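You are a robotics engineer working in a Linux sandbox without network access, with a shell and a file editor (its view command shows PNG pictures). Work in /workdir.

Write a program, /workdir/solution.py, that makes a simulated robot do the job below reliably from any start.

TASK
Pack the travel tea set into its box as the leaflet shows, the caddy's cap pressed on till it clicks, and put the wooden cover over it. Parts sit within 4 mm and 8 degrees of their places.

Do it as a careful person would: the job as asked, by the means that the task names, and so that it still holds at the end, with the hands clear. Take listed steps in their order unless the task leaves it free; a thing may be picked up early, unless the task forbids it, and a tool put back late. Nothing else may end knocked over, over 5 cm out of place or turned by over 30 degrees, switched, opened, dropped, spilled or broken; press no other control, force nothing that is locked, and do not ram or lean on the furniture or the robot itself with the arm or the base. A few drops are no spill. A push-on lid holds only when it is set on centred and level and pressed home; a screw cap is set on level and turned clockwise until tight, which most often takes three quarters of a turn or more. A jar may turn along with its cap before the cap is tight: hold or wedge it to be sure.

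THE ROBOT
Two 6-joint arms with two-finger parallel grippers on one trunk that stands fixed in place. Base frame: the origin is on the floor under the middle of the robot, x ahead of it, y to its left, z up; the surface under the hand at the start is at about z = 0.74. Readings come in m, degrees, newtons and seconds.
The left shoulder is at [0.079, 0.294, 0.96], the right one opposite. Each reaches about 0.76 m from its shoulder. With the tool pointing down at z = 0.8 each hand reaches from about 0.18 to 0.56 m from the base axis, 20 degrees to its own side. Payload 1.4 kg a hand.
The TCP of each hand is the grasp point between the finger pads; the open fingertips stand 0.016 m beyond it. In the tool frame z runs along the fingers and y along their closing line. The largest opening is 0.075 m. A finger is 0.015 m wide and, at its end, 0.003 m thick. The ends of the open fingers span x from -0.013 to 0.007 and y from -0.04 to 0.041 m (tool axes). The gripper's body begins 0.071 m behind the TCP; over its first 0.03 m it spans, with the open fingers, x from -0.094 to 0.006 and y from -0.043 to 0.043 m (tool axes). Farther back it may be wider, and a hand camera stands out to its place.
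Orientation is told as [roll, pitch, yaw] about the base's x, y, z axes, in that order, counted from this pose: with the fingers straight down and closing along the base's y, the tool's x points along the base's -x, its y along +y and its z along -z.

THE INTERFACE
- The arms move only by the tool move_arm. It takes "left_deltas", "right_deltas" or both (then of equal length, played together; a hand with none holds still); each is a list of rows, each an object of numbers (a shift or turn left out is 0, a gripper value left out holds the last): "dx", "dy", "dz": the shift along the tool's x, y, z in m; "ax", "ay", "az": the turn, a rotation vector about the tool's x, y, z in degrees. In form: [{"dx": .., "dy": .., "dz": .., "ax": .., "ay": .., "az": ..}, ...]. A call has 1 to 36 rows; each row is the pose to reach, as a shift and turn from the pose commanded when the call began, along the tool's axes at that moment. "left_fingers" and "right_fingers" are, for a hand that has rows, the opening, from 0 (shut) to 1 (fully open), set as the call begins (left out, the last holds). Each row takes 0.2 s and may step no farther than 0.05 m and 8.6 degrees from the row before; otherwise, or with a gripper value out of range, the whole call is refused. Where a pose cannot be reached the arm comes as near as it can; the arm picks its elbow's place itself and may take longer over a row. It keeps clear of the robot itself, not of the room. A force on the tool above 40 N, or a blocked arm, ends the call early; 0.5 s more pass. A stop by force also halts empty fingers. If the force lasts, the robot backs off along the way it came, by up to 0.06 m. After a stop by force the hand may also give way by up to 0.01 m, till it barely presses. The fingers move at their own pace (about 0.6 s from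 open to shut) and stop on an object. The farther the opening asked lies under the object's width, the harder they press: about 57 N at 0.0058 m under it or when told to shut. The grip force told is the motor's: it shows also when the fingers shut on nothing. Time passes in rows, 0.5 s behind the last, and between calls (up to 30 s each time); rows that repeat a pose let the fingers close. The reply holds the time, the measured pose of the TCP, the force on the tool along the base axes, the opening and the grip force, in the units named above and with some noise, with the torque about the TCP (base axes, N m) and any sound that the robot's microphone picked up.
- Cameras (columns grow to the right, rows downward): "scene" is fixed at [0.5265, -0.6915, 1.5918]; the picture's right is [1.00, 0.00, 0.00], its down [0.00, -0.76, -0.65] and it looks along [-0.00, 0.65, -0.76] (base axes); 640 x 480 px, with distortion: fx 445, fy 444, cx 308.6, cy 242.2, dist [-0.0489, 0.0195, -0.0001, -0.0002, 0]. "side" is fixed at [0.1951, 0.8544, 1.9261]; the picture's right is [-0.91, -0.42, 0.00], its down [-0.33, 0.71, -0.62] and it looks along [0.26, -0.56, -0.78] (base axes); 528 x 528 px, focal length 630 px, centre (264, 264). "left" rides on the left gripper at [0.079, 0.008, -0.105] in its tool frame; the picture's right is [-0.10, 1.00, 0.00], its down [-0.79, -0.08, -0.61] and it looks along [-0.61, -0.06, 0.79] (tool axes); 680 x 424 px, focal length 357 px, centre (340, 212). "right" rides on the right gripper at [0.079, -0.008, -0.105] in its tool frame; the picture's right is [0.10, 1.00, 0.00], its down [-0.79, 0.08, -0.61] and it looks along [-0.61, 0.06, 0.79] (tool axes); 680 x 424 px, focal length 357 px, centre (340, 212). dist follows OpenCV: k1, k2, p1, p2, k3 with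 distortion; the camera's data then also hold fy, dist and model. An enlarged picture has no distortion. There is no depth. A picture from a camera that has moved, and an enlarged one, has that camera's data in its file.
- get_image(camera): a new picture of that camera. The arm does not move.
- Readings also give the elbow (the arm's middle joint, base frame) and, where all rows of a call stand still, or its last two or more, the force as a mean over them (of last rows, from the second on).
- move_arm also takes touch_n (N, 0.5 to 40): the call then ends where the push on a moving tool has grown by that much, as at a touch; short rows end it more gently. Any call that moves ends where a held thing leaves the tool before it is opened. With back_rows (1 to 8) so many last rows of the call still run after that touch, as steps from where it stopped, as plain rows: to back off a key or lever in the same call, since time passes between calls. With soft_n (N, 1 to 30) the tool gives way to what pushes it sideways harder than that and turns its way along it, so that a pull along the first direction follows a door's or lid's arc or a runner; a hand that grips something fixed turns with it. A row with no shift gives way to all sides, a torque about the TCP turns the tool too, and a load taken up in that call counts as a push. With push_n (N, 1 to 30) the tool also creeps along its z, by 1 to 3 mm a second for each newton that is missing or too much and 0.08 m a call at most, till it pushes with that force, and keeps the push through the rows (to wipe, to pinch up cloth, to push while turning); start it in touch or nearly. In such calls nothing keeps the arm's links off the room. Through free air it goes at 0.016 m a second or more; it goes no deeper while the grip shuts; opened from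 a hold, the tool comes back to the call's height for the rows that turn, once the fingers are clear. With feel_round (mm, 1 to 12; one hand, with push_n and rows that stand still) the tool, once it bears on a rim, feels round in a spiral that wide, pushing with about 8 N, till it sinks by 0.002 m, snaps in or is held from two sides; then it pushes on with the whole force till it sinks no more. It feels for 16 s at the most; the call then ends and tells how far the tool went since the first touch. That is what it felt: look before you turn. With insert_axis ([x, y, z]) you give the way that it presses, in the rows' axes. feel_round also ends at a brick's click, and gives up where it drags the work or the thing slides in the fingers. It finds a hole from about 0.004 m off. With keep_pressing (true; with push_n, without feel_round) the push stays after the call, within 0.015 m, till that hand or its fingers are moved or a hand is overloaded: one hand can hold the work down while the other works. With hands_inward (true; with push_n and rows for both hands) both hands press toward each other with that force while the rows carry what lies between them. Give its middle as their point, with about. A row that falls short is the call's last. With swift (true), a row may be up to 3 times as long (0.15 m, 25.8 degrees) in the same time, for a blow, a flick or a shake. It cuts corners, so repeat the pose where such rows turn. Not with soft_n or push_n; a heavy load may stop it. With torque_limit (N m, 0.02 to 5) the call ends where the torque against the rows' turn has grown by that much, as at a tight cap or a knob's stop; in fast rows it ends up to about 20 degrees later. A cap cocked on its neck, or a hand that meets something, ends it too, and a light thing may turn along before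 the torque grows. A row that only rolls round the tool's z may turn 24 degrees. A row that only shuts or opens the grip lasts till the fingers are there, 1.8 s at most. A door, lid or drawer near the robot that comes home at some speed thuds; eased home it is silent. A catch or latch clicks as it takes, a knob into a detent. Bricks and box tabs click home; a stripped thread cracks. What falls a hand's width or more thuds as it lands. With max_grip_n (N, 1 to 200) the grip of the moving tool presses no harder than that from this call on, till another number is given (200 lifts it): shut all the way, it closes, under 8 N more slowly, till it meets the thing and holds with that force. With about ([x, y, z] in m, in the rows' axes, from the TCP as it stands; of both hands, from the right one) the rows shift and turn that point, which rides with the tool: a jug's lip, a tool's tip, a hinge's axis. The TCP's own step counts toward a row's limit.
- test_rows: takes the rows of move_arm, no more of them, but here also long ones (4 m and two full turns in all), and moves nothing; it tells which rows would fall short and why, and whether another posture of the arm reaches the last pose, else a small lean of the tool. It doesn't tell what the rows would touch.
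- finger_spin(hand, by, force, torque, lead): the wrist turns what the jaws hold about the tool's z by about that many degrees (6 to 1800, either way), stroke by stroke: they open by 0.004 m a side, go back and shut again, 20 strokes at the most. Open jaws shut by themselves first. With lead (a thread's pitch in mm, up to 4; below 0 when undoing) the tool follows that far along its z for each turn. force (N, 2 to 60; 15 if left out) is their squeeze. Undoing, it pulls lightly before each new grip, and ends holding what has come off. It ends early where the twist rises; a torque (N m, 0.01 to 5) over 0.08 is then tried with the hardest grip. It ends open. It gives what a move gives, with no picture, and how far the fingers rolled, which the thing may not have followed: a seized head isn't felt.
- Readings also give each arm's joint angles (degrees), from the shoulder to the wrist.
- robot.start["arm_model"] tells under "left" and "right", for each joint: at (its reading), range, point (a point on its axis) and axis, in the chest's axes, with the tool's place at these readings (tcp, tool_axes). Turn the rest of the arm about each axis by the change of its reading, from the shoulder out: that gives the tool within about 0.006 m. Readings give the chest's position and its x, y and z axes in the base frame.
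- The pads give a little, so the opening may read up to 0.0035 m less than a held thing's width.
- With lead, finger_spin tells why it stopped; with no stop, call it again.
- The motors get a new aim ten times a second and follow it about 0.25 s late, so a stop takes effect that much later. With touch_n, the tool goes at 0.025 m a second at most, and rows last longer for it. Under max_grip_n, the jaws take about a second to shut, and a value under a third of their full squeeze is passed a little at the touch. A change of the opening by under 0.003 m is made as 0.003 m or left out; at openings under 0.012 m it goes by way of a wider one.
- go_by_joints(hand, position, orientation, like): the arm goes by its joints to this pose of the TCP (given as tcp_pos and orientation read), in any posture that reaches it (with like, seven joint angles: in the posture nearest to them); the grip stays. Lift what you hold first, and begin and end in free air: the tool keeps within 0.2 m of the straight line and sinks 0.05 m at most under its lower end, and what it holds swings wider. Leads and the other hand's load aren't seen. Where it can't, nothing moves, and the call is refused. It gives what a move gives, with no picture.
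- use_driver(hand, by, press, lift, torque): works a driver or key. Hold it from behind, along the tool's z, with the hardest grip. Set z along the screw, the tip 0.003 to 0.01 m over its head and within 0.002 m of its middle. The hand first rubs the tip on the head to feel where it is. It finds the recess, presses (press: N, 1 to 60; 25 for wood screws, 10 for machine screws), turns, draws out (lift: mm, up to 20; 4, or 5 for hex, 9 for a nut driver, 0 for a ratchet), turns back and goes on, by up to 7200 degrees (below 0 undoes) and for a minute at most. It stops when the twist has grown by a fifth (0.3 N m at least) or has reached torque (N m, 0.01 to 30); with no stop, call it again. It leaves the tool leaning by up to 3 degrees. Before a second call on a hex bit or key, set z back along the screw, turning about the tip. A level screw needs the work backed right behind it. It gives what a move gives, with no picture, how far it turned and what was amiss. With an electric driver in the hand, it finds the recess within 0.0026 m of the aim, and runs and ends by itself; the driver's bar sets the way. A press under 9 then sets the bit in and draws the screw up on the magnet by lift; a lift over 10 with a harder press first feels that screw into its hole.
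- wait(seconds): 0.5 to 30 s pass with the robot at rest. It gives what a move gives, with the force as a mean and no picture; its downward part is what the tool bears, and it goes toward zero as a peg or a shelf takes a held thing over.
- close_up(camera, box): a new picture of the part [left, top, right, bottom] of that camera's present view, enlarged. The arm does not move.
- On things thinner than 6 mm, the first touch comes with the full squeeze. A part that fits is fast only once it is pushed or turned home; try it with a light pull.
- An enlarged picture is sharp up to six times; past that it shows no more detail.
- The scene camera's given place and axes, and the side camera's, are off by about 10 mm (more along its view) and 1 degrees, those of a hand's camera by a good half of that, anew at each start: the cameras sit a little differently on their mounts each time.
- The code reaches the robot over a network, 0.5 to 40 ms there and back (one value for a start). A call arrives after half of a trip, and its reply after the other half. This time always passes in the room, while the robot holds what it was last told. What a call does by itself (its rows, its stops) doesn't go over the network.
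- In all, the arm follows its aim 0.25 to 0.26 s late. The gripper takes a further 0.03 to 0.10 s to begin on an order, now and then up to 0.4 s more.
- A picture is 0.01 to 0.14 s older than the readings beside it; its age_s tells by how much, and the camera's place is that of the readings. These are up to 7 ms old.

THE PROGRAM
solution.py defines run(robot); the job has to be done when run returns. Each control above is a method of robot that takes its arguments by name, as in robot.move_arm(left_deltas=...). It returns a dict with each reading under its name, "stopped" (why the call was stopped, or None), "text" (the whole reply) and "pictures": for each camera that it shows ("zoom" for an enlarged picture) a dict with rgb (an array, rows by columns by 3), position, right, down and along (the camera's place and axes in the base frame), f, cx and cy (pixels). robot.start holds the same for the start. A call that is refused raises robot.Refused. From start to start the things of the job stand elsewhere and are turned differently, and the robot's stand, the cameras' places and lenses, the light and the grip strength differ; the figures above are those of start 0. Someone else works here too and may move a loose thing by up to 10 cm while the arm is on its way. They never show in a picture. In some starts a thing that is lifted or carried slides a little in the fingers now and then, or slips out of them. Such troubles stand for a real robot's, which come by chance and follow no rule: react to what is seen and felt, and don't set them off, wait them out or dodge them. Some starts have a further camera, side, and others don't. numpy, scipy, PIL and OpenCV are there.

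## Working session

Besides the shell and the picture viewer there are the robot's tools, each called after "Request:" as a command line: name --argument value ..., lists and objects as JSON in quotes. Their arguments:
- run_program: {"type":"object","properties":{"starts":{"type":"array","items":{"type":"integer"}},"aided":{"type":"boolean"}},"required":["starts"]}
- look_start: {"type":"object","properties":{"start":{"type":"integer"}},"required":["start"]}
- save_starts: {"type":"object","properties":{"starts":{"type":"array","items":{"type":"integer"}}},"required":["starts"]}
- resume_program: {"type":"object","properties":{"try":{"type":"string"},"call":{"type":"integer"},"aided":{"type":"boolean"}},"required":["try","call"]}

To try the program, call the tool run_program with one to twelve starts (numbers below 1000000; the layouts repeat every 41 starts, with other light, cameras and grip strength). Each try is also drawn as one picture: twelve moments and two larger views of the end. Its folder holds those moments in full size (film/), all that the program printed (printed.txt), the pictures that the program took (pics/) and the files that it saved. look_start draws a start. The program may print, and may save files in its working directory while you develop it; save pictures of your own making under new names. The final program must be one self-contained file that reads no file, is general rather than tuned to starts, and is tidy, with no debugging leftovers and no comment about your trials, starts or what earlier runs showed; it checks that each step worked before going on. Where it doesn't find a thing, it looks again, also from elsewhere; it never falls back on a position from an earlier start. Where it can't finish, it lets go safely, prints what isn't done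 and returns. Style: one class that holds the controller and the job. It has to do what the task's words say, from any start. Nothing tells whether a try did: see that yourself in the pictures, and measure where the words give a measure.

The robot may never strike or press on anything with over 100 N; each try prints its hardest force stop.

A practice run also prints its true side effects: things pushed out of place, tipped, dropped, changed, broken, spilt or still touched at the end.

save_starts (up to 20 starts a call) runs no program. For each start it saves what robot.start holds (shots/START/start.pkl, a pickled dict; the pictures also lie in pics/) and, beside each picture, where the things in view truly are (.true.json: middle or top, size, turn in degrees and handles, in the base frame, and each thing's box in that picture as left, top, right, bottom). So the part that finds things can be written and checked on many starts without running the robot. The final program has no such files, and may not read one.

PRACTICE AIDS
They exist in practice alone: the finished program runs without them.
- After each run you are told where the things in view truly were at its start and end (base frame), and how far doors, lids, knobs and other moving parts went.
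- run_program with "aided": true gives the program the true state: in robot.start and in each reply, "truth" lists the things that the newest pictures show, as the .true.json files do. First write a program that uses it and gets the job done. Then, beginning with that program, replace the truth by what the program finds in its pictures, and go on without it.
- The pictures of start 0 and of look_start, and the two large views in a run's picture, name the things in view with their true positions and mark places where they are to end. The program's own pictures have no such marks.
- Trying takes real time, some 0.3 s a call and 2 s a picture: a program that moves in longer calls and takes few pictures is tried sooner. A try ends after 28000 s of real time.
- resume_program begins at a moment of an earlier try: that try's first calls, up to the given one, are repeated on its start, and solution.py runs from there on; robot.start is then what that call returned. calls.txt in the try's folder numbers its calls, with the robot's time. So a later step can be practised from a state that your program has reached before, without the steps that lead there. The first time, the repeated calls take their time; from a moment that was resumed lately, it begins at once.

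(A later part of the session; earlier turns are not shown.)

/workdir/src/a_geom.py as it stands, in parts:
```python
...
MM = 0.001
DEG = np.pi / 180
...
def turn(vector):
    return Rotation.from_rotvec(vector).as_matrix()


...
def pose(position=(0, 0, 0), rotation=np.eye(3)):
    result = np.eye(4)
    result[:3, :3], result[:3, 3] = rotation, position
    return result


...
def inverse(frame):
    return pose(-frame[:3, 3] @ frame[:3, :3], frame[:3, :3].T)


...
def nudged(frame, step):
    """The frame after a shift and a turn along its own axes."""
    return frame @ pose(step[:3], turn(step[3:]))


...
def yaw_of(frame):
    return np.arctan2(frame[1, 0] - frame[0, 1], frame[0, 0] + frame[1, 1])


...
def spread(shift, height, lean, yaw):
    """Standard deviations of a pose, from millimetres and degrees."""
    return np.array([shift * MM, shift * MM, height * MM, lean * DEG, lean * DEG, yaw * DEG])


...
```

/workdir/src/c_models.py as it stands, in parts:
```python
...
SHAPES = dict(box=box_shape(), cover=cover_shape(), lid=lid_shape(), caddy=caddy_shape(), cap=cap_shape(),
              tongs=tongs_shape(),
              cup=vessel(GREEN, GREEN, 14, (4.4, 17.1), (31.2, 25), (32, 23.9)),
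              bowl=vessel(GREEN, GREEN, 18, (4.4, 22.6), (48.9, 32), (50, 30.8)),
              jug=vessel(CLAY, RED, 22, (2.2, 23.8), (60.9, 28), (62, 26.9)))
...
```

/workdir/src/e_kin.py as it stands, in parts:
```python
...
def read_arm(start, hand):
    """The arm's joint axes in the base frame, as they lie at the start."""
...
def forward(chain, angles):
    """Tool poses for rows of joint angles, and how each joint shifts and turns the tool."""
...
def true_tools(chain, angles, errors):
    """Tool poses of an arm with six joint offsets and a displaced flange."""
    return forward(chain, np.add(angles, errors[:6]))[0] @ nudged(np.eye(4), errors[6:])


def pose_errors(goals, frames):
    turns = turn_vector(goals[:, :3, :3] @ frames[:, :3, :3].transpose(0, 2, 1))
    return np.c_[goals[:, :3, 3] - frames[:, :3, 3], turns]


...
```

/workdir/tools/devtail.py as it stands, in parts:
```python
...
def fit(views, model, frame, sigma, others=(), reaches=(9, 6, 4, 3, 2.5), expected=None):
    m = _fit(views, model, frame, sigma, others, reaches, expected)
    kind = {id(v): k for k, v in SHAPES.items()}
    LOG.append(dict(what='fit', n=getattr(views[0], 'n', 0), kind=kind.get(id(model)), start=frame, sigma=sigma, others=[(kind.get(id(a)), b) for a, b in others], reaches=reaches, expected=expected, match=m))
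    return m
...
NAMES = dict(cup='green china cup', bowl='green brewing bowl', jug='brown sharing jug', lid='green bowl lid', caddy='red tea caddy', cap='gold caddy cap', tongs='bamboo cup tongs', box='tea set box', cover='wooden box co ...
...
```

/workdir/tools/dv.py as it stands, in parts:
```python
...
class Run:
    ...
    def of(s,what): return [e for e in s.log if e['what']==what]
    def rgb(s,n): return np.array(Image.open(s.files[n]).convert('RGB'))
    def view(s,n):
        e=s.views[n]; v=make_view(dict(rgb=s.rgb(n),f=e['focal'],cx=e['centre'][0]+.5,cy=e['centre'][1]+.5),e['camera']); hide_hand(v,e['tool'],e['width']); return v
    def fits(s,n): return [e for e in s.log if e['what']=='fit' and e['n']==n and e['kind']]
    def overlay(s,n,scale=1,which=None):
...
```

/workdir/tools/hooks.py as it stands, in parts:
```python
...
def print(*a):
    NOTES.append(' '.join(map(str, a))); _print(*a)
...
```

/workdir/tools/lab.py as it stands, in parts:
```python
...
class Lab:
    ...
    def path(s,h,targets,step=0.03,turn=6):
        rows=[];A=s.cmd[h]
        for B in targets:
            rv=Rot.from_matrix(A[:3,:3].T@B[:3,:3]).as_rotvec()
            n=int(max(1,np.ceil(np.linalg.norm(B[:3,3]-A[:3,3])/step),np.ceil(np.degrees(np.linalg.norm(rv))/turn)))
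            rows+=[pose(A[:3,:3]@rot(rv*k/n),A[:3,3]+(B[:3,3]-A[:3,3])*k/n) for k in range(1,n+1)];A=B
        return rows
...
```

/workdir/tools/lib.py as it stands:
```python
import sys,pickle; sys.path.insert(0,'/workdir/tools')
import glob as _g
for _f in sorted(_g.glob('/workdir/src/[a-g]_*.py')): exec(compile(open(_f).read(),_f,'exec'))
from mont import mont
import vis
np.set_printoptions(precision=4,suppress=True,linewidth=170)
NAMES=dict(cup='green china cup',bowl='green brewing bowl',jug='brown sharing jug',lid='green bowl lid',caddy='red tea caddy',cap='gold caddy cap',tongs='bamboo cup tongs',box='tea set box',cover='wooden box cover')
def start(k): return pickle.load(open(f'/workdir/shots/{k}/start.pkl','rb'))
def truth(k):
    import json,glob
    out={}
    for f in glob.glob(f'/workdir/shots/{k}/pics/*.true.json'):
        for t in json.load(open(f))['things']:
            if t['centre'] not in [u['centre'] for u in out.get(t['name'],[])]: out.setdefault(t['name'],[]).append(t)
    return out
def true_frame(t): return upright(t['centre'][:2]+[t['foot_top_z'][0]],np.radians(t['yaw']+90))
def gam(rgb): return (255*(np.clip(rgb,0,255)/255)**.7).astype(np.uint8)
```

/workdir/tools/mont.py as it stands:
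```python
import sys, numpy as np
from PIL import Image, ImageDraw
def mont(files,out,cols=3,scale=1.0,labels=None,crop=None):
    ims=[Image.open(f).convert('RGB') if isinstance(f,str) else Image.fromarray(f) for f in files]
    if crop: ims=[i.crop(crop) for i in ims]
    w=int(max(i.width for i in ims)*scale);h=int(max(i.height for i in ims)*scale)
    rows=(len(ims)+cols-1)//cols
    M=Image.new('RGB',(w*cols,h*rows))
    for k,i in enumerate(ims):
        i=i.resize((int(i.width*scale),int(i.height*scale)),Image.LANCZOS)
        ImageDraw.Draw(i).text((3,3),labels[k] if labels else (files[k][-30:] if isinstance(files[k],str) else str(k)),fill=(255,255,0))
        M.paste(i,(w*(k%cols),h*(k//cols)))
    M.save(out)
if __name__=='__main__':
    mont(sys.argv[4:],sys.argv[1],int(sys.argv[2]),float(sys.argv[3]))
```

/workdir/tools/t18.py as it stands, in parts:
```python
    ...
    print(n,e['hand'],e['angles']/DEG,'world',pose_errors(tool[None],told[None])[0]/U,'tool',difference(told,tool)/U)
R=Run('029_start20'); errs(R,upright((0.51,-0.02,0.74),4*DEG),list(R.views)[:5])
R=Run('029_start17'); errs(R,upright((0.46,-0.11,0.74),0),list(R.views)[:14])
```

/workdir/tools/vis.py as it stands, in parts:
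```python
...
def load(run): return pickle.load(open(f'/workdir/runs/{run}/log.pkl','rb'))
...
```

```bash
cd /workdir/tools; python - <<'E'
from dv import *
R=Run('029_start20')
for e in R.of('drive'):
    if e['hand']=='left': print(e['n'],(e['path'][-1]/DEG).round(),(e['after']/DEG).round(),(e['lag']/DEG).round(1))
print(R.arms['left'].errors[:6]/DEG, R.arms['left'].errors[6:]/U)
for e in R.of('call'):
    if 11<e['n']<16: print(e['n'],e['name'],e['out']['text'][:900].replace('\n',' | '))
E
ls ../runs/029_start20 ../runs/029_start20/film
```

```text
1 [-33.   1. 107.  62.  89.  -8.] [-33.   1. 107.  62.  89.  -8.] [ 0.1 -0.6  0.3 -0.3  0.3  0.3]
3 [40. 31. 71. 66. 90.  1.] [40. 31. 71. 66. 90.  1.] [ 0.4  0.5  0.  -0.1 -0.  -0.3]
5 [ 25.  32.  82.  46.  71. -50.] [ 25.  32.  82.  46.  71. -49.] [-0.2  1.  -0.6  0.5 -0.2 -0.3]
7 [ 28.  15. 120.   5.  75. -20.] [ 28.  15. 120.   5.  75. -20.] [ 0.1 -0.8  0.6 -0.8  0.2  0.3]
9 [ 48.  17. 117.   8. 105.  28.] [ 48.  17. 117.   8. 105.  28.] [ 0.2  0.6 -0.5  0.4  0.2  0.3]
12 [41. 56. 32. 81. 91. 45.] [41. 56. 32. 69. 91. 45.] [-0.  -0.4  0.2  2.1 -0.3 -0. ]
13 [37. 23. 81. 56. 88.  2.] [37. 23. 80. 56. 88.  2.] [-0.1 -0.8  1.1 -0.5 -0.2 -0.4]
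15 [ 24.  32.  85.  46.  71. -49.] [ 24.  32.  85.  47.  71. -49.] [-0.4  0.7 -0.3  0.  -0.5 -0.5]
17 [36. 29. 76. 59. 88.  2.] [36. 29. 76. 59. 88.  1.] [ 0.3  0.4 -0.3  0.3  0.2  0.3]
19 [ 25.  32.  82.  46.  71. -50.] [ 25.  32.  82.  46.  71. -49.] [-0.3  0.8 -0.5  0.4 -0.4 -0.6]
21 [ 28.  15. 120.   5.  75. -19.] [ 28.  15. 121.   5.  75. -20.] [ 0.3 -0.8  0.1 -0.   0.3  0.3]
23 [ 49.  17. 117.   8. 105.  28.] [ 49.  17. 117.   8. 105.  28.] [ 0.1  0.7 -0.7  0.5  0.2  0.5]
26 [41. 56. 32. 81. 91. 45.] [41. 55. 32. 69. 91. 45.] [-0.2  0.3  0.2  2.3 -0.  -0. ]
27 [-33.   1. 105.  56.  86.  -7.] [-33.   2. 105.  56.  86.  -7.] [-0.   0.1 -0.3  0.1 -0.2  0.1]
[ 0.     -0.2219  1.5897  6.4761  1.9981 -0.7658] [ 1.9774 -1.0103  3.4791 -0.293   0.2699  0.3849]
12 go_by_joints t: 35.6 | left_tcp_pos: [0.4554, -0.0781, 0.9428] | left_orientation: [-16.1, -16.6, 7.0] | left_force: [5.3, -4.8, 1.3] | left_ft_torque: [-0.13, -0.17, 0.07] | left_width: 0.0 | left_grip_force: 39.7 | left_joint angles: [40.7, 56.0, 0.0, 31.9, 69.2, 90.9, 45.1] | left_elbow: [0.2409, 0.1439, 1.108] | right_tcp_pos: [0.2906, -0.4506, 0.9591] | right_orientation: [0.0, -10.0, -25.0] | right_force: [-1.5, 1.4, -0.8] | right_ft_torque: [-0.02, 0.03, -0.05] | right_width: 0.075 | right_grip_force: 0.1 | right_joint angles: [-32.8, 1.3, 0.0, 107.2, 61.7, 88.7, -7.6] | right_elbow: [0.0818, -0.314, 1.224] | chest position: [0.0, 0.0001, 0.96] | chest axes: [[1.0, 0.0, 0.0], [0.0, 1.0, 0.0], [0.0, 0.0, 1.0]]
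13 move_arm t: 39.0 | left_tcp_pos: [0.3894, 0.041, 0.9653] | left_orientation: [-3.0, -20.5, -35.2] | left_force: [4.8, -4.7, 2.3] | left_ft_torque: [0.06, 0.05, 0.03] | left_width: 0.0 | left_grip_force: 39.1 | left_joint angles: [37.1, 23.1, 0.0, 80.0, 56.3, 87.7, 1.8] | left_elbow: [0.1591, 0.225, 1.203] | right_tcp_pos: [0.2907, -0.4507, 0.9592] | right_orientation: [0.0, -10.0, -25.0] | right_force: [-2.0, 1.4, -1.0] | right_ft_torque: [-0.02, 0.05, -0.04] | right_width: 0.075 | right_grip_force: 0.1 | right_joint angles: [-32.8, 1.3, 0.0, 107.1, 61.7, 88.7, -7.6] | right_elbow: [0.0818, -0.314, 1.224] | left joints allow a turn about the tool's z of: [120.0, -120.0] | chest position: [0.0, 0.0001, 0.96] | chest axes: [[1.0, 0.0, 0.0], [0.0, 1.0, 0.0], [0.0, 0.0, 1.0]]
14 get_image taken
15 move_arm t: 46.8 | left_tcp_pos: [0.4575, 0.0969, 0.8833] | left_orientation: [0.6, -24.4, -76.4] | left_force: [-3.4, 0.3, 0.0] | left_ft_torque: [-0.02, 0.0, 0.06] | left_width: 0.0 | left_grip_force: 38.8 | left_joint angles: [24.3, 32.3, 0.0, 85.0, 46.7, 71.3, -49.3] | left_elbow: [0.207, 0.234, 1.1833] | right_tcp_pos: [0.2909, -0.4512, 0.9591] | right_orientation: [0.0, -10.0, -25.1] | right_force: [-0.7, 1.3, -0.8] | right_ft_torque: [0.0, 0.05, -0.06] | right_width: 0.075 | right_grip_force: 0.0 | right_joint angles: [-32.8, 1.3, 0.0, 107.1, 61.7, 88.7, -7.6] | right_elbow: [0.0818, -0.314, 1.224] | left joints allow a turn about the tool's z of: [60.0, -170.0] | chest position: [0.0, 0.0001, 0.96] | chest axes: [[1.0, 0.0, 0.0], [0.0, 1.0, 0.0], [0.0, 0.0, 1.0]]
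../runs/029_start20:
calls.txt
dev.pkl
film
film.png
notes.txt
pics
printed.txt
solution.py

../runs/029_start20/film:
00_0s.png
01_10s.png
02_15s.png
03_24s.png
04_31s.png
05_39s.png
06_54s.png
07_61s.png
08_68s.png
09_74s.png
10_75s.png
11_75s.png
```

```bash
cd /workdir/tools; cat t18.py; cat lib.py
```

```text
from dv import *
np.set_printoptions(precision=1,suppress=True,linewidth=220)
def errs(R,B,ns):
  for n in ns:
    e=R.views[n]; ch=read_arm(R.start,e['hand']); fs=[f for f in R.fits(n) if f['kind']=='box']
    if not fs: continue
    frame=max(fs,key=lambda e:e['match']['quality']*e['match']['count'])['match']['frame']
    tool=B@inverse(frame)@e['tool']; told=forward(ch,e['angles'])[0][0]
    print(n,e['hand'],e['angles']/DEG,'world',pose_errors(tool[None],told[None])[0]/U,'tool',difference(told,tool)/U)
R=Run('029_start20'); errs(R,upright((0.51,-0.02,0.74),4*DEG),list(R.views)[:5])
R=Run('029_start17'); errs(R,upright((0.46,-0.11,0.74),0),list(R.views)[:14])
import sys,pickle; sys.path.insert(0,'/workdir/tools')
import glob as _g
for _f in sorted(_g.glob('/workdir/src/[a-g]_*.py')): exec(compile(open(_f).read(),_f,'exec'))
from mont import mont
import vis
np.set_printoptions(precision=4,suppress=True,linewidth=170)
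NAMES=dict(cup='green china cup',bowl='green brewing bowl',jug='brown sharing jug',lid='green bowl lid',caddy='red tea caddy',cap='gold caddy cap',tongs='bamboo cup tongs',box='tea set box',cover='wooden box cover')
def start(k): return pickle.load(open(f'/workdir/shots/{k}/start.pkl','rb'))
def truth(k):
    import json,glob
    out={}
    for f in glob.glob(f'/workdir/shots/{k}/pics/*.true.json'):
        for t in json.load(open(f))['things']:
            if t['centre'] not in [u['centre'] for u in out.get(t['name'],[])]: out.setdefault(t['name'],[]).append(t)
    return out
def true_frame(t): return upright(t['centre'][:2]+[t['foot_top_z'][0]],np.radians(t['yaw']+90))
def gam(rgb): return (255*(np.clip(rgb,0,255)/255)**.7).astype(np.uint8)
```

```bash
cd /workdir/tools; cat > t20.py <<'E'
from dv import *
np.set_printoptions(precision=1,suppress=True,linewidth=220)
def gather(name):
    R=Run(name); out=[]
    for n,e in R.views.items():
        fs=[f for f in R.fits(n) if f['kind']=='box']
        if not fs or e['zoom'] or e['load']=='cover': continue
        f=max(fs,key=lambda e:e['match']['quality']*e['match']['count'])
        if f['match']['quality']<0.75 or f['match']['seen']<0.45: continue
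        t=[t for t in (e['truth'] or []) if t['name']==NAMES['box']]
        if not t: continue
        m=fit([R.view(n)],SHAPES['box'],f['match']['frame'],spread(30,30,5,8),[(SHAPES[a],b) for a,b in f['others'] if a],(4,3,2.5,2.5))
        ch=read_arm(R.start,e['hand'])
        out.append(dict(n=n,hand=e['hand'],angles=e['angles'],rel=inverse(m.frame)@e['tool'],told=forward(ch,e['angles'])[0][0],box=true_frame(t[0]),q=m.quality,seen=m.seen,chain=ch,load=e['load'],belief=e['tool'],bbox=e['box']))
    return out
if __name__=='__main__':
    D={name:gather(name) for name in sys.argv[1:]}
    pickle.dump(D,open('/tmp/t20.pkl','wb'))
    for k,v in D.items(): print(k,len(v))
E
time python t20.py 029_start11 029_start19 029_start27 029_start31 029_start32 029_start36 029_start37 029_start39 029_start17 029_start18 029_start24
```

```text
029_start11 58
029_start19 54
029_start27 50
029_start31 58
029_start32 50
029_start36 53
029_start37 49
029_start39 48
029_start17 23
029_start18 51
029_start24 54
real	2m58.852s
user	1m42.764s
sys	0m4.252s
```

```bash
cd /workdir/tools; cat > t21.py <<'E'
from dv import *
np.set_printoptions(precision=1,suppress=True,linewidth=220)
D=pickle.load(open('/tmp/t20.pkl','rb'))
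def model(kind,ch,angles,v):
    if kind=='joint': return true_tools(ch,angles,v[:12])
    T=forward(ch,angles)[0]
    if kind=='world':
        T=T.copy(); T[:,:3,:3]=turn(v[3:6])@T[:,:3,:3]; T[:,:3,3]+=v[:3]; return T@nudged(np.eye(4),v[6:12])
    if kind=='both':
        T=forward(ch,np.add(angles,v[12:18]))[0]; T[:,:3,:3]=turn(v[3:6])@T[:,:3,:3]; T[:,:3,3]+=v[:3]; return T@nudged(np.eye(4),v[6:12])
    if kind=='lin':
        p=T[:,:3,3]-(0.43,0,0.87)
        e=v[:6]+p@v[12:30].reshape(3,6)
        T=T.copy(); T[:,:3,:3]=turn(e[:,3:])@T[:,:3,:3]; T[:,:3,3]+=e[:,:3]; return T@nudged(np.eye(4),v[6:12])
PR=dict(joint=np.r_[np.full(6,3*DEG),spread(3,3,1.5,1.5)],world=np.r_[spread(10,10,4,4),spread(3,3,1.5,1.5)],both=np.r_[spread(10,10,4,4),spread(3,3,1.5,1.5),np.full(6,2*DEG)],lin=np.r_[spread(10,10,4,4),spread(3,3,1.5,1.5),np.tile(spread(30,30,10,10),3)])
noise=spread(0.7,0.7,0.15,0.2)
for name,rows in D.items():
  for hand in('left','right'):
    own=[r for r in rows if r['hand']==hand and np.linalg.norm(r['box'][:2,3]-rows[0]['box'][:2,3])<0.0015]
    if len(own)<12: continue
    ch=own[0]['chain']; A=np.array([r['angles'] for r in own]); S=np.array([r['box']@r['rel'] for r in own]); cal=np.array([r['n']<32 for r in own])
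    line=f'{name[4:]} {hand[0]} {len(own)}'
    for kind,pr in PR.items():
        for use in (cal,cal|True):
            f=lambda v:np.r_[(pose_errors(S[use],model(kind,ch,A[use],v))/noise).ravel(),v/pr]
            v=least_squares(f,np.zeros(len(pr)),x_scale=0.01,loss='soft_l1').x; e=pose_errors(S,model(kind,ch,A,v))
            e=e[~cal] if use is cal else e
            line+=f" {'| '+kind if use is cal else 'all'} {np.sqrt((e[:,:3]**2).sum(1).mean())/MM:.1f}/{np.sqrt((e[:,3:]**2).sum(1).mean())/DEG:.2f}"
    print(line)
E
python t21.py
```

```text
start11 l 33 | joint 3.0/0.22 all 2.4/0.24 | world 2.5/0.18 all 2.0/0.17 | both 2.0/0.17 all 1.4/0.16 | lin 2.1/0.37 all 1.1/0.13
start11 r 25 | joint 7.7/0.44 all 4.8/0.27 | world 3.6/0.70 all 2.5/0.39 | both 1.7/0.39 all 0.9/0.22 | lin 3.6/1.47 all 1.8/0.27
start19 l 37 | joint 2.7/0.35 all 2.2/0.30 | world 3.5/0.48 all 3.2/0.41 | both 3.3/0.34 all 1.7/0.28 | lin 5.0/0.71 all 1.3/0.28
start19 r 17 | joint 3.3/0.41 all 1.7/0.30 | world 2.3/0.69 all 1.8/0.42 | both 1.5/0.31 all 0.9/0.22 | lin 1.5/0.44 all 1.0/0.20
start27 l 38 | joint 2.7/0.22 all 1.8/0.22 | world 1.9/0.47 all 1.6/0.29 | both 2.4/0.23 all 1.3/0.18 | lin 4.1/0.53 all 1.2/0.17
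start27 r 12 | joint 2.1/0.31 all 1.4/0.26 | world 1.9/0.26 all 1.4/0.16 | both 0.9/0.26 all 0.7/0.16 | lin 0.8/0.38 all 0.5/0.11
start31 l 30 | joint 3.9/0.22 all 2.3/0.22 | world 3.0/0.75 all 2.1/0.42 | both 2.3/0.24 all 1.3/0.18 | lin 4.8/0.72 all 1.4/0.20
start31 r 28 | joint 2.4/0.39 all 1.9/0.34 | world 2.4/0.40 all 2.0/0.34 | both 3.1/0.33 all 1.8/0.27 | lin 2.9/0.71 all 1.6/0.28
start32 l 30 | joint 2.4/0.25 all 1.2/0.14 | world 1.8/0.17 all 1.1/0.14 | both 1.7/0.18 all 0.9/0.12 | lin 3.4/0.64 all 0.8/0.12
start32 r 20 | joint 7.7/0.35 all 3.9/0.36 | world 3.4/0.58 all 2.5/0.41 | both 2.3/0.24 all 1.2/0.18 | lin 5.2/1.03 all 1.7/0.23
start36 l 28 | joint 2.1/0.21 all 1.5/0.19 | world 1.5/0.35 all 1.2/0.21 | both 1.9/0.21 all 1.1/0.15 | lin 4.2/0.71 all 0.9/0.14
start36 r 25 | joint 2.2/0.30 all 1.4/0.28 | world 4.3/0.95 all 3.8/0.79 | both 2.0/0.34 all 1.2/0.25 | lin 3.0/0.92 all 1.2/0.54
start37 l 28 | joint 2.8/0.27 all 2.2/0.25 | world 3.0/0.24 all 2.5/0.22 | both 2.7/0.21 all 2.1/0.20 | lin 3.2/0.42 all 1.8/0.17
start37 r 21 | joint 2.7/0.38 all 1.6/0.30 | world 2.3/0.65 all 1.8/0.52 | both 2.1/0.34 all 1.2/0.21 | lin 2.4/0.79 all 1.2/0.39
start39 l 32 | joint 1.9/0.32 all 1.3/0.17 | world 1.8/0.15 all 1.4/0.13 | both 1.9/0.19 all 1.1/0.13 | lin 2.4/0.63 all 0.8/0.13
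start39 r 16 | joint 2.3/0.33 all 1.5/0.36 | world 2.6/0.42 all 1.9/0.41 | both 3.4/0.29 all 1.3/0.30 | lin 5.7/1.34 all 1.4/0.31
start17 l 15 | joint 9.6/1.31 all 7.0/0.98 | world 9.5/1.35 all 6.9/1.03 | both 8.4/1.34 all 5.9/0.97 | lin 8.8/1.96 all 5.9/0.99
start18 l 29 | joint 3.3/0.27 all 1.9/0.22 | world 2.6/0.17 all 1.8/0.17 | both 2.3/0.14 all 1.3/0.14 | lin 2.3/0.55 all 1.1/0.15
start18 r 22 | joint 2.2/0.27 all 1.4/0.26 | world 1.6/0.45 all 1.3/0.35 | both 1.6/0.26 all 1.0/0.17 | lin 1.4/0.39 all 0.9/0.17
start24 l 37 | joint 1.7/0.21 all 1.1/0.15 | world 1.2/0.22 all 1.1/0.22 | both 2.0/0.18 all 1.1/0.14 | lin 2.1/0.52 all 1.0/0.18
start24 r 17 | joint 2.5/0.33 all 1.5/0.26 | world 2.4/0.55 all 1.8/0.33 | both 1.6/0.29 all 0.7/0.18 | lin 1.4/0.25 all 0.9/0.14
```

```bash
cd /workdir/tools; cat > t22.py <<'E'
from dv import *
np.set_printoptions(precision=1,suppress=True,linewidth=220)
D=pickle.load(open('/tmp/t20.pkl','rb'))
def model(ch,angles,v):
    eff=forward(ch,angles)[1]
    T=forward(ch,angles+v[12:18]+eff[:,2]*v[24:30])[0]
    c=np.array([0.43,0,0.87]); T=pose(c)@pose(v[18:21],turn(v[21:24]))@pose(-c)@T
    T[:,:3,:3]=turn(v[3:6])@T[:,:3,:3]; T[:,:3,3]+=v[:3]; return T@nudged(np.eye(4),v[6:12])
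o=np.full(6,1e-7); W=spread(10,10,4,4); Fl=spread(3,3,1.5,1.5); J=np.full(6,2*DEG); G=np.array([1e-7,3,3,8,8,1e-7])*DEG
PR=dict(both=np.r_[W,Fl,J,o,o],base=np.r_[o,Fl,J*1.5,spread(10,10,2,2),o],sag=np.r_[o,Fl,J*1.5,o,G],
  shift=np.r_[spread(10,10,1e-5,1e-5),Fl,J*1.5,o,o],bothsag=np.r_[W,Fl,J,o,G],nofl=np.r_[W,spread(1,1,.3,.3),J,o,o],j1=np.r_[W,Fl,J/2,o,o],all=np.r_[W,Fl,J,spread(10,10,1,1),G])
noise=spread(0.7,0.7,0.15,0.2)
res={k:[] for k in PR}
for name,rows in D.items():
  for hand in('left','right'):
    own=[r for r in rows if r['hand']==hand and np.linalg.norm(r['box'][:2,3]-rows[0]['box'][:2,3])<0.0015 and (name!='029_start17' or r['n']<100)]
    if len(own)<12: continue
    ch=own[0]['chain']; A=np.array([r['angles'] for r in own]); S=np.array([r['box']@r['rel'] for r in own]); cal=np.array([r['n']<32 for r in own])
    for kind,pr in PR.items():
        row=[]
        for use in (cal,cal|True):
            f=lambda v:np.r_[(pose_errors(S[use],model(ch,A[use],v*pr))/noise).ravel(),v]
            v=least_squares(f,np.zeros(len(pr)),loss='soft_l1').x*pr; e=pose_errors(S,model(ch,A,v))
            e=e[~cal] if use is cal else e
            row+=[np.sqrt((e[:,:3]**2).sum(1).mean())/MM,np.sqrt((e[:,3:]**2).sum(1).mean())/DEG]
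        res[kind].append(row)
        if kind=='both': print(name[4:],hand,'world',v[:6]/U,'flange',v[6:12]/U,'joints',v[12:18]/DEG)
np.set_printoptions(precision=2)
for k,r in res.items(): print(k,np.mean(r,0),np.max(r,0))
E
time python t22.py
```

```text
start11 left world [-11.2  -4.6   1.4   0.4  -1.2  -1.1] flange [-1.4  1.3  1.  -0.2  0.3 -0.6] joints [-1.1  0.4 -0.1 -0.7 -0.5  0.7]
start11 right world [-13.    0.8   2.2  -0.3  -0.7   0. ] flange [-0.2 -0.2 -0.7 -0.   0.3 -1.1] joints [-0.3  0.4 -0.2 -3.1 -0.7 -3.5]
start19 left world [-4.  -7.5  0.8  0.3 -1.2 -1.3] flange [-0.9  2.8 -0.  -0.1  0.1  0.6] joints [-1.8  0.3  0.5  0.5 -2.3 -2.8]
start19 right world [ 8.1  1.7  0.5 -0.5 -1.  -0.1] flange [ 0.1 -0.2 -0.9 -0.2  0.3 -0.8] joints [-0.   0.3  0.2  1.5  0.2 -1.6]
start27 left world [ 7.   0.9 -2.7  0.2 -0.6 -0.3] flange [-1.1  0.5 -0.7 -0.2  0.1  0.1] joints [ 0.3  0.1 -0.1  2.   0.8 -0.3]
start27 right world [-1.2  6.   0.8 -0.7 -0.8  0.4] flange [ 0.1 -0.6 -0.8 -0.1  0.  -0.3] joints [-0.7  0.   0.5 -0.1  0.  -0.6]
start31 left world [11.4  1.  -1.8  0.3 -0.5  0. ] flange [-1.9  0.6 -0.9 -0.1  0.1 -1.3] joints [-0.4  0.1  0.6  2.6 -0.1  2.6]
start31 right world [ 1.8 -1.6 -0.9 -0.6 -1.2  0.2] flange [-0.3  0.3 -1.8  0.   0.   0. ] joints [-0.3  0.4 -0.1  0.2 -1.2  0.2]
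start32 left world [-4.6 -2.  -0.5 -0.  -0.2  0.2] flange [-1.5  1.5 -1.   0.  -0.   0.7] joints [-0.  -0.   0.3 -1.1  0.2 -2.4]
start32 right world [-13.1  -1.9  -0.3  -0.6  -0.9   0.3] flange [-0.2  0.6 -1.3  0.   0.2  0.2] joints [-0.5  0.5 -0.6 -2.4 -1.2  0.7]
start36 left world [ 6.3  5.2 -0.5  0.2 -0.4 -0. ] flange [-0.3  0.3 -1.  -0.1  0.  -1. ] joints [ 0.1  0.   0.4  0.6 -0.5  1.9]
start36 right world [ 0.6 -1.9 -2.6 -0.1 -0.8  0.1] flange [-1.2  1.  -2.5  0.1  0.4  0.4] joints [-1.5  0.5 -0.2  1.1 -3.7  1.2]
start37 left world [-3.5 -2.9  0.   0.7 -1.  -0.9] flange [-1.8  1.3 -0.1 -0.   0.2 -0.1] joints [-0.7  0.4  0.2  0.2 -0.1 -0.2]
start37 right world [ 6.5 -0.4 -1.6 -0.4 -1.2  0.2] flange [-0.2 -0.4 -1.2  0.   0.4 -0.4] joints [-0.9 -0.2  0.4  1.2 -2.3 -0.8]
start39 left world [-2.3  1.4  2.3  0.  -0.9  0.2] flange [-1.1  0.5 -1.3 -0.1  0.  -0.6] joints [ 0.2  0.2  0.7 -1.3  0.2  0.9]
start39 right world [ 5.   0.2 -2.  -0.5 -1.1  0.5] flange [-1.1  0.8 -2.1  0.1  0.3  0.9] joints [-0.2  0.3  0.   1.5  0.7  3.1]
start18 left world [-10.4  -7.5   0.1   0.6  -0.8  -0.5] flange [-1.1  2.3 -0.5  0.1  0.1  0.5] joints [-0.6  0.3  0.2 -1.2  0.6 -2. ]
start18 right world [ 4.7 -5.5 -0.5 -0.6 -1.1  0.4] flange [-1.3 -0.1 -0.1 -0.2  0.3  1. ] joints [-0.1  0.3 -0.3  1.5 -1.4  2.2]
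start24 left world [-2.2 -3.1 -1.5 -0.  -0.4 -0.1] flange [-1.2  1.3 -1.  -0.1  0.1 -0. ] joints [ 0.2  0.2 -0.1  0.3  1.4 -0.4]
start24 right world [ 7.  -0.5 -1.1 -0.6 -0.9  0.3] flange [-0.1 -0.1 -0.4 -0.2  0.1 -0.1] joints [ 0.3 -0.   0.3  1.3  0.4 -0.2]
both [2.14 0.26 1.2  0.19] [3.38 0.39 2.08 0.3 ]
base [1.67 0.27 1.12 0.2 ] [2.46 0.37 1.94 0.33]
sag [2.58 0.34 1.7  0.25] [5.63 0.81 3.51 0.43]
shift [1.89 0.3  1.25 0.24] [3.01 0.4  2.1  0.36]
bothsag [2.31 0.25 1.17 0.18] [4.25 0.36 1.99 0.31]
nofl [2.02 0.26 1.2  0.19] [3.23 0.39 2.07 0.31]
j1 [2.   0.25 1.2  0.19] [3.35 0.38 2.08 0.3 ]
all [2.2  0.25 1.04 0.17] [4.95 0.36 1.85 0.31]
real	5m10.530s
user	3m21.830s
sys	0m0.463s
```

```bash
cd /workdir/tools; cat > t23.py <<'E'
from dv import *
np.set_printoptions(precision=1,suppress=True,linewidth=220)
D=pickle.load(open('/tmp/t20.pkl','rb'))
for r in D['029_start17']:
    if r['hand']=='left': print(r['n'],r['angles']/DEG,'true-belief',pose_errors((r['bbox']@r['rel'])[None],r['belief'][None])[0]/U,'box',r['box'][:2,3]/MM,round(yaw_of(r['box'])/DEG,1),r['bbox'][:2,3]/MM,round(r['q'],2))
E
python t23.py; grep -v miss ../runs/029_start17/notes.txt | head -30; python dv.py 029_start17 106 108 109 111
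```

```text
4 [40.5 31.5 70.5 66.3 90.2  1.1] true-belief [24.6 49.9  1.9 -2.9 -2.4  2. ] box [ 460. -110.] 0.0 [490. -50.] 0.98
6 [ 35.4  45.6  61.5  62.8  76.  -47.7] true-belief [-0.8 -0.7 -0.4  0.7 -0.3 -0.2] box [ 460. -110.] 0.0 [ 470.  -112.8] 0.99
8 [ 38.9  25.8 106.9  18.5  78.8 -18.9] true-belief [-1.1  1.4 -0.2 -0.   0.3  0. ] box [ 460. -110.] 0.0 [ 477.  -113.7] 0.98
10 [ 55.   29.4 101.   23.1 106.5  23.8] true-belief [-0.   0.5  0.2  0.1  0.2 -0.1] box [ 460. -110.] 0.0 [ 477.4 -112.5] 0.97
12 [ 54.3  56.8  37.2  79.  102.5  46.7] true-belief [-0.7 -0.3 -0.4  0.1 -0.1 -0. ] box [ 460. -110.] 0.0 [ 477.2 -113. ] 0.98
14 [46.7 40.  72.5 50.7 91.3 39.8] true-belief [-0.1 -0.1 -0.2  0.2 -0.2 -0.1] box [ 460. -110.] 0.0 [ 477.5 -112.7] 0.99
16 [ 43.8  37.6  77.6  48.2  89.5 -42.5] true-belief [-0.1 -0.5 -0.8  0.   0.1 -0.2] box [ 460. -110.] 0.0 [ 477.5 -112.5] 0.99
79 [36.4 52.1 60.7 40.7 90.7 -1.1] true-belief [ 0.1  0.5 -0.   0.   0.  -0.2] box [ 460. -110.] 0.0 [ 466.6 -123.1] 0.94
81 [36.6 53.2 62.7 37.6 90.8 -1.1] true-belief [ 0.2  0.3 -0.1  0.   0.  -0.2] box [ 460. -110.] 0.0 [ 466.6 -123.1] 0.94
83 [36.6 53.7 63.9 35.7 90.8 -1.1] true-belief [ 0.3  0.2 -0.2 -0.   0.  -0.2] box [ 460. -110.] 0.0 [ 466.6 -123.1] 0.97
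86 [36.5 52.  59.1 42.1 90.9 -1.1] true-belief [-0.   0.7 -0.8  0.1  0.1 -0.2] box [ 460. -110.] 0.0 [ 466.6 -123.1] 0.93
111 [45.9 38.9 57.8 74.6 90.5 -0.8] true-belief [-10.3  11.5 -17.    2.8   2.4   0.1] box [ 460. -110.] 0.0 [ 466.6 -123.1] 0.9
148 [46.  38.6 61.7 66.7 90.3 -0.5] true-belief [ 18.4 -20.9   0.2  -0.   -0.1  -0.2] box [ 460. -110.] 0.0 [ 484.7 -144.2] 0.84
178 [45.7 39.6 57.7 74.4 90.2 -0.8] true-belief [-0.   0.1  0.1 -0.  -0.1  0. ] box [ 460. -110.] 0.0 [ 466.4 -122.9] 0.86
207 [45.9 39.8 57.  74.8 90.4 -0.8] true-belief [-0.8  0.2  0.2 -0.1 -0.1  0. ] box [ 460. -110.] 0.0 [ 466.  -122.9] 0.86
[31] calibrated left 7 rms 0.4 right 7 rms 0.5 true-belief [-6.56 13.13  0.  ] tilt 0 yaw 1.5
[31] step bowl
[58] picked bowl right tilt 13 w 62.0 calls 9 [-0.2  0.3  0.8  0.4 -0.   0.1]
[65] placed calls 7
[68] seated bowl True [-0.5 -1.2  0.1  0.5  0.1 54.4]
[68] step lid
[77] picked lid left tilt 30 w 16.8 calls 9 [ 0.9 -0.2 -1.7  0.2  0.5 -0. ]
[83] placed calls 6
[86] seated lid True [ -0.2  -0.3   0.1  -1.3  -0.6 -78. ]
[86] step jug
[97] picked jug left tilt 38 w 54.5 calls 8 [-0.5  0.8 -0.1  0.3  0.2  0. ]
[104] placed calls 7
Trying again, as the jug isn't where it was.
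[111] step jug
Trying again, as no jug is to be seen.
[148] step jug
Trying again, as no jug is to be seen.
[178] step jug
Trying again, as no jug is to be seen.
[207] step jug
Stopped, as no jug is to be seen. Not done: the jug and all that follows it.
VERDICT FAIL cup [ 86. 128.  -8.] tilt 0 yaw 0; cup [-14. 305. -18.] tilt 0 yaw 0; cup [-11. 215. -28.] tilt 0 yaw 0; cup [ -4. 125. -38.] tilt 0 yaw 0; caddy [  -0. -130.   -8.] tilt 0 yaw 0; cap [   2. -217.  -59.] tilt 0 yaw 0; tongs [   1. -269.  -22.] tilt 0 yaw 4.0; cover [233.  -23.  -11.5] tilt 0 yaw 4.0Traceback (most recent call last):
  File "/workdir/tools/dv.py", line 29, in <module>
    R=Run(sys.argv[1]); ns=[int(a) for a in sys.argv[2:]] or list(R.views); R.show(ns,*( (1,1,2) if len(ns)==1 else (2,1) if len(ns)<=4 else (3,0.8) if len(ns)<=12 else (4,0.62)))
                                                                            ~~~~~~^^^^^^^^^^^^^^^^^^^^^^^^^^^^^^^^^^^^^^^^^^^^^^^^^^^^^^^^^^^^^^^^^^^^^^^^^^^^^^^^^^^^^^^^^^^^^^^^^
  File "/workdir/tools/dv.py", line 23, in show
    def show(s,ns,cols=3,scale=0.8,zoom=1,which=None,crop=None): mont([s.overlay(n,zoom,which) for n in ns],'/workdir/view/m.png',cols,scale,[str(n) for n in ns],crop)
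                                                                       ~~~~~~~~~^^^^^^^^^^^^^^
  File "/workdir/tools/dv.py", line 15, in overlay
    v=s.view(n); im=cv2.resize(gam(s.rgb(n)),None,fx=scale,fy=scale,interpolation=cv2.INTER_CUBIC); best=[]
  File "/workdir/tools/dv.py", line 12, in view
    e=s.views[n]; v=make_view(dict(rgb=s.rgb(n),f=e['focal'],cx=e['centre'][0]+.5,cy=e['centre'][1]+.5),e['camera']); hide_hand(v,e['tool'],e['width']); return v
      ~~~~~~~^^^
KeyError: 106
```

```bash
cd /workdir/tools; python - <<'E'
from dv import *
np.set_printoptions(precision=1,suppress=True,linewidth=220)
R=Run('029_start17')
for e in R.log:
    if 104<e['n']<115 or 176<e['n']<179:
        if e['what']=='drive': print(e['n'],'drive',e['hand'],len(e['path']),e['path'][-1]/DEG,e['after']/DEG,e['lag']/DEG)
        if e['what']=='view': print(e['n'],'view',e['hand'],e['angles']/DEG,e['tool'][:3,3]/MM)
        if e['what']=='call': o=e['out']; print(e['n'],e['name'],o.get('t'),o.get('left_joint angles'),o.get('left_force'),o.get('left_ft_torque'))
E
python dv.py 029_start17 108 109 111 178
```

```text
105 move_arm 226.0 [42.0, 64.0, 0.0, 51.4, 30.4, 88.5, -3.8] [0.8, -0.3, 2.7] [0.05, 0.06, 0.0]
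106 move_arm 228.2 [42.0, 61.9, 0.0, 47.0, 36.0, 88.5, -3.8] [-0.5, 0.2, -1.9] [-0.04, -0.03, 0.01]
106 drive left 7 [42.1 62.1 47.1 36.6 88.5 -3.9] [42.1 61.9 47.  36.  88.5 -3.9] [-0.  -1.4  0.1  0.1 -0.  -0. ]
107 move_arm 230.8 [43.3, 65.7, 0.0, 21.6, 76.9, 90.4, -1.0] [5.1, -3.7, -0.5] [0.03, 0.04, -0.02]
107 drive left 9 [43.3 65.9 19.1 78.5 90.5 -1. ] [43.1 65.7 21.6 76.9 90.4 -1.1] [ 0.3  0.4 -2.3  1.3  0.3  0.3]
108 get_image None None None None
108 view left [43.2 65.6 21.8 76.8 90.4 -1. ] [445.5 -80.2 898.7]
109 close_up None None None None
109 view left [43.2 65.6 22.  76.7 90.4 -1. ] [445.5 -80.2 898.6]
110 move_arm 233.6 [45.9, 39.0, 0.0, 57.7, 74.6, 90.5, -0.8] [-1.7, 3.2, -3.5] [-0.04, -0.04, 0.01]
110 drive left 9 [45.7 39.6 57.5 74.4 90.4 -0.8] [45.8 39.  57.7 74.6 90.5 -0.9] [ 0.1 -0.6 -1.6  0.7 -0.1  0.3]
111 get_image None None None None
111 view left [45.9 38.9 57.8 74.6 90.5 -0.8] [363.1 -27.6 953.2]
112 move_arm 240.7 [42.4, 49.6, 0.0, 38.8, 78.4, 90.5, -0.6] [-3.8, 1.8, -0.4] [-0.03, 0.01, 0.0]
112 drive left 7 [42.4 49.5 40.7 77.3 90.5 -0.9] [42.5 49.6 38.8 78.4 90.5 -0.7] [-0.3  0.4 -0.2 -0.1 -0.  -0.1]
113 get_image None None None None
113 view left [42.3 49.4 38.9 78.2 90.5 -0.6] [415.3 -42.  956.4]
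114 move_arm 247.0 [-34.0, 0.4, 0.0, 108.3, 64.9, 88.9, -9.5] [-2.9, -2.8, -1.7] [0.03, 0.03, 0.07]
114 drive left 24 [-34.1   0.4 108.3  64.9  88.9  -9.4] [-33.9   0.4 108.3  64.9  89.   -9.4] [-0.5  0.3 -0.5  0.1 -0.4 -0.2]
177 move_arm 401.9 [45.7, 39.7, 0.0, 57.6, 74.5, 90.2, -0.8] [-3.8, 4.2, -2.2] [0.01, 0.0, 0.02]
177 drive left 17 [45.7 39.5 57.6 74.3 90.4 -0.8] [45.6 39.7 57.6 74.5 90.2 -0.7] [ 0.3  0.6 -0.6  0.2 -0.1 -0.4]
178 get_image None None None None
178 view left [45.7 39.6 57.7 74.4 90.2 -0.8] [364.3 -27.5 948.2]
```

View /workdir/view/m.png

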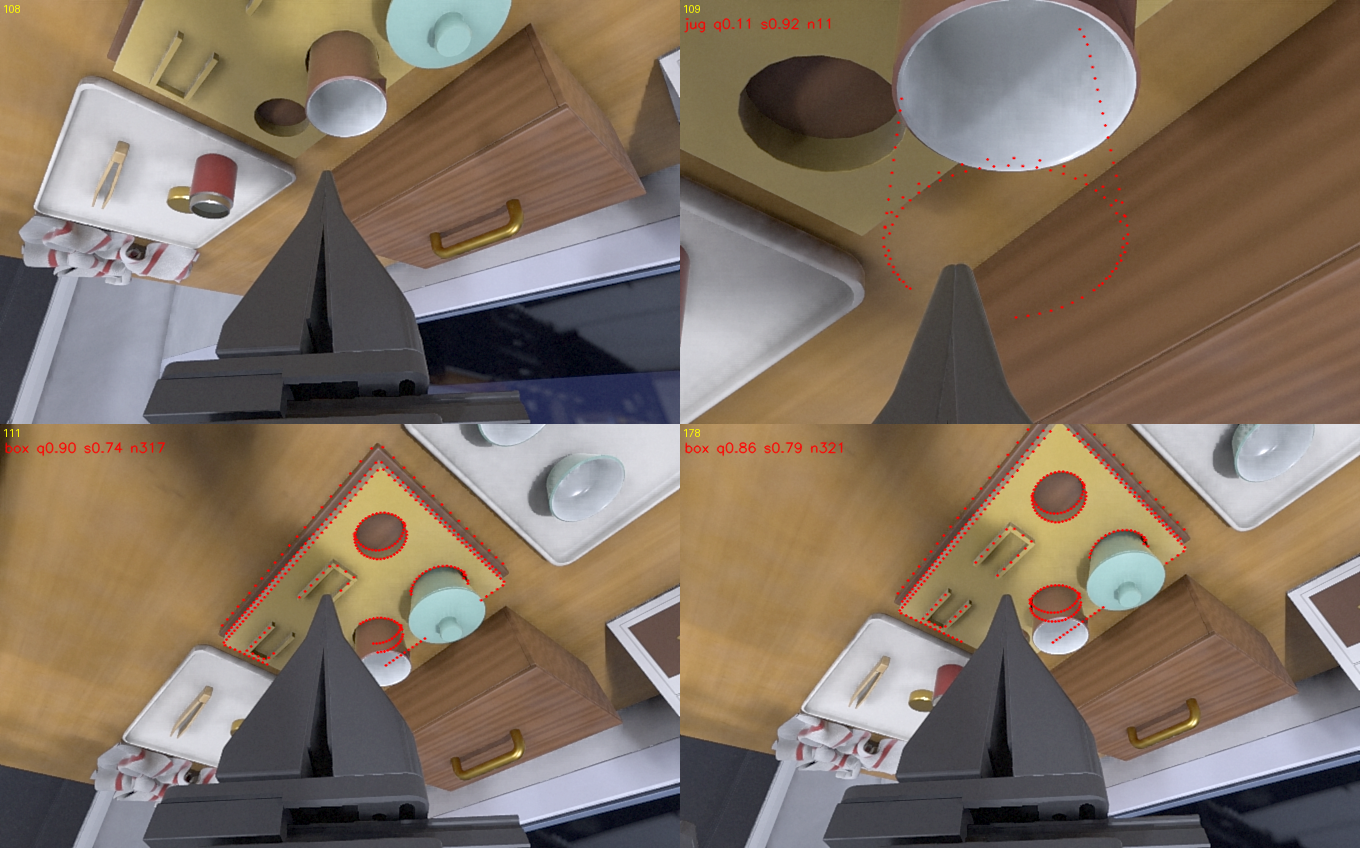

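```bash
cd /workdir/tools; cat > t24.py <<'E'
from dv import *
import re
for d in sorted(glob.glob('../runs/029_*')+glob.glob('../runs/026_*')):
    try: R=Run(os.path.basename(d))
    except Exception as e: continue
    steps=[(int(a),b) for a,b in re.findall(r'\[(\d+)\] step (\w+)',open(d+'/notes.txt').read())]
    lo={}
    for e in R.of('drive'):
        s=[b for a,b in steps if a<=e['n']]; s=s[-1] if s else 'cal'
        if e['n']+1 in R.views and R.views[e['n']+1]['width']<0.003: continue
        lo[s]=min(lo.get(s,999),e['path'][:,2].min()/DEG)
    print(os.path.basename(d),{k:round(v) for k,v in lo.items() if v<45})
E
python t24.py; cat plantest2.py
```

```text
026_start9 {}
029_start11 {}
029_start17 {'bowl': 45, 'jug': 37}
029_start18 {}
029_start19 {'cup': 38}
029_start20 {'cal': 32}
029_start24 {'cup': 38}
029_start27 {'jug': 41, 'cup': 39}
029_start31 {'bowl': 40}
029_start32 {'bowl': 41, 'lid': 41, 'jug': 39, 'cup': 34, 'cap': 44}
029_start36 {'bowl': 35, 'jug': 43}
029_start37 {'cup': 45}
029_start39 {'bowl': 44, 'cup': 44}
from plantest import *
for k in map(int,sys.argv[1:]):
    p=world(k); packed=dict(box=p.box); out=[]; t0=time.time()
    for kind,b in LEAFLET[:-1]:
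        base=packed[b]; th=min([t for t in p.things if t.kind==kind and not t.base],key=lambda t:np.linalg.norm(t.frame[:2,3]-base.frame[:2,3]))
        seat=base.frame@SEATS[kind,b].frame
        pl=p.plan(th,th.frame,seat,base); desc=lambda pl,f:f"{pl.arm.hand[0]}{np.degrees(np.arccos(-(f@pl.hold)[2,2])):.0f}/{pl.merit:.0f}" if pl.merit else 'none'
        if pl.merit<112: out.append(f"{kind}:{desc(pl,th.frame)}")
        if pl.merit<100:
            t0=time.time(); r=p.plan_relay(th,seat,base); out.append(f"RELAY {desc(r,th.frame)} {(r.spot[:2,3]/MM).round()} {yaw_of(r.spot)/DEG:.0f} then {desc(p.plan(th,r.spot,seat,base),r.spot)} {time.time()-t0:.0f}s")
        th.frame=seat; th.base=base; packed[kind]=th
    print(k,' '.join(out),flush=True)
```

```bash
cd /workdir/tools; grep -n "BAMBOO\|^ANY\|DARK" ../src/b_shapebits.py; grep -v miss ../runs/029_start24/notes.txt | sed -n '/step tongs/,$p' | cut -c1-150 | head; grep -v miss ../runs/029_start18/notes.txt | sed -n '/step tongs/,$p' | cut -c1-150| head; python - <<'E'
from dv import *
for nm in ('029_start24','029_start18'):
    R=Run(nm); print([(n,round(max(f['match']['quality'] for f in R.fits(n) if f['kind']=='tongs'),2)) for n in R.views if n>250 and any(f['kind']=='tongs' for f in R.fits(n))][:14])
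E
```

```text
6:FOAM, WOOD, BAMBOO, DARK = (0.35, 0.5, 0.8), (-0.45, -0.3, -0.85), (0, -1.5, 0), (-1, 0, 0)
[250] step tongs
[258] picked tongs right tilt 14 w 13.1 calls 8 [ 0.1 -3.7 -3.2 -1.3  1.3 -0.4]
Trying again, as the tongs isn't where it was.
[268] step tongs
Trying again, as no tongs is to be seen.
[304] step tongs
Trying again, as no tongs is to be seen.
[332] step tongs
Trying again, as no tongs is to be seen.
[359] step tongs
[293] step tongs
[301] picked tongs right tilt 14 w 13.5 calls 8 [-0.5  2.2  2.4  0.6  0.1  0.3]
Trying again, as no hand can take the tongs to its place.
[308] step tongs
Trying again, as the tongs isn't where it was.
[312] step tongs
Trying again, as no tongs is to be seen.
[347] step tongs
Trying again, as no tongs is to be seen.
[374] step tongs
[(252, np.float64(0.95)), (254, np.float64(0.93)), (258, np.float64(0.88)), (266, np.float64(0.58)), (270, np.float64(0.85)), (272, np.float64(0.4)), (273, np.float64(0.17)), (276, np.float64(0.3)), (279, np.float64(0.69)), (281, np.float64(0.23)), (284, np.float64(0.41)), (287, np.float64(0.65)), (288, np.float64(0.42)), (290, np.float64(0.33))]
[(253, 0.0), (267, 0.0), (295, np.float64(0.93)), (297, np.float64(0.87)), (301, np.float64(0.85)), (310, np.float64(0.57)), (314, np.float64(0.66)), (316, np.float64(0.4)), (317, np.float64(0.15)), (320, np.float64(0.25)), (323, np.float64(0.72)), (325, np.float64(0.33)), (328, np.float64(0.24)), (331, np.float64(0.66))]
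```

```bash
cd /workdir/tools; python - <<'E'
from dv import *
R=Run('029_start24'); R2=Run('029_start18')
mont([R.overlay(266,1,['tongs']),gam(R.rgb(266)),R.overlay(270,1,['tongs']),R2.overlay(310,1,['tongs'])],'/workdir/view/m.png',2,1,['266','266','270','310'])
E
```

```text
(no output)
```

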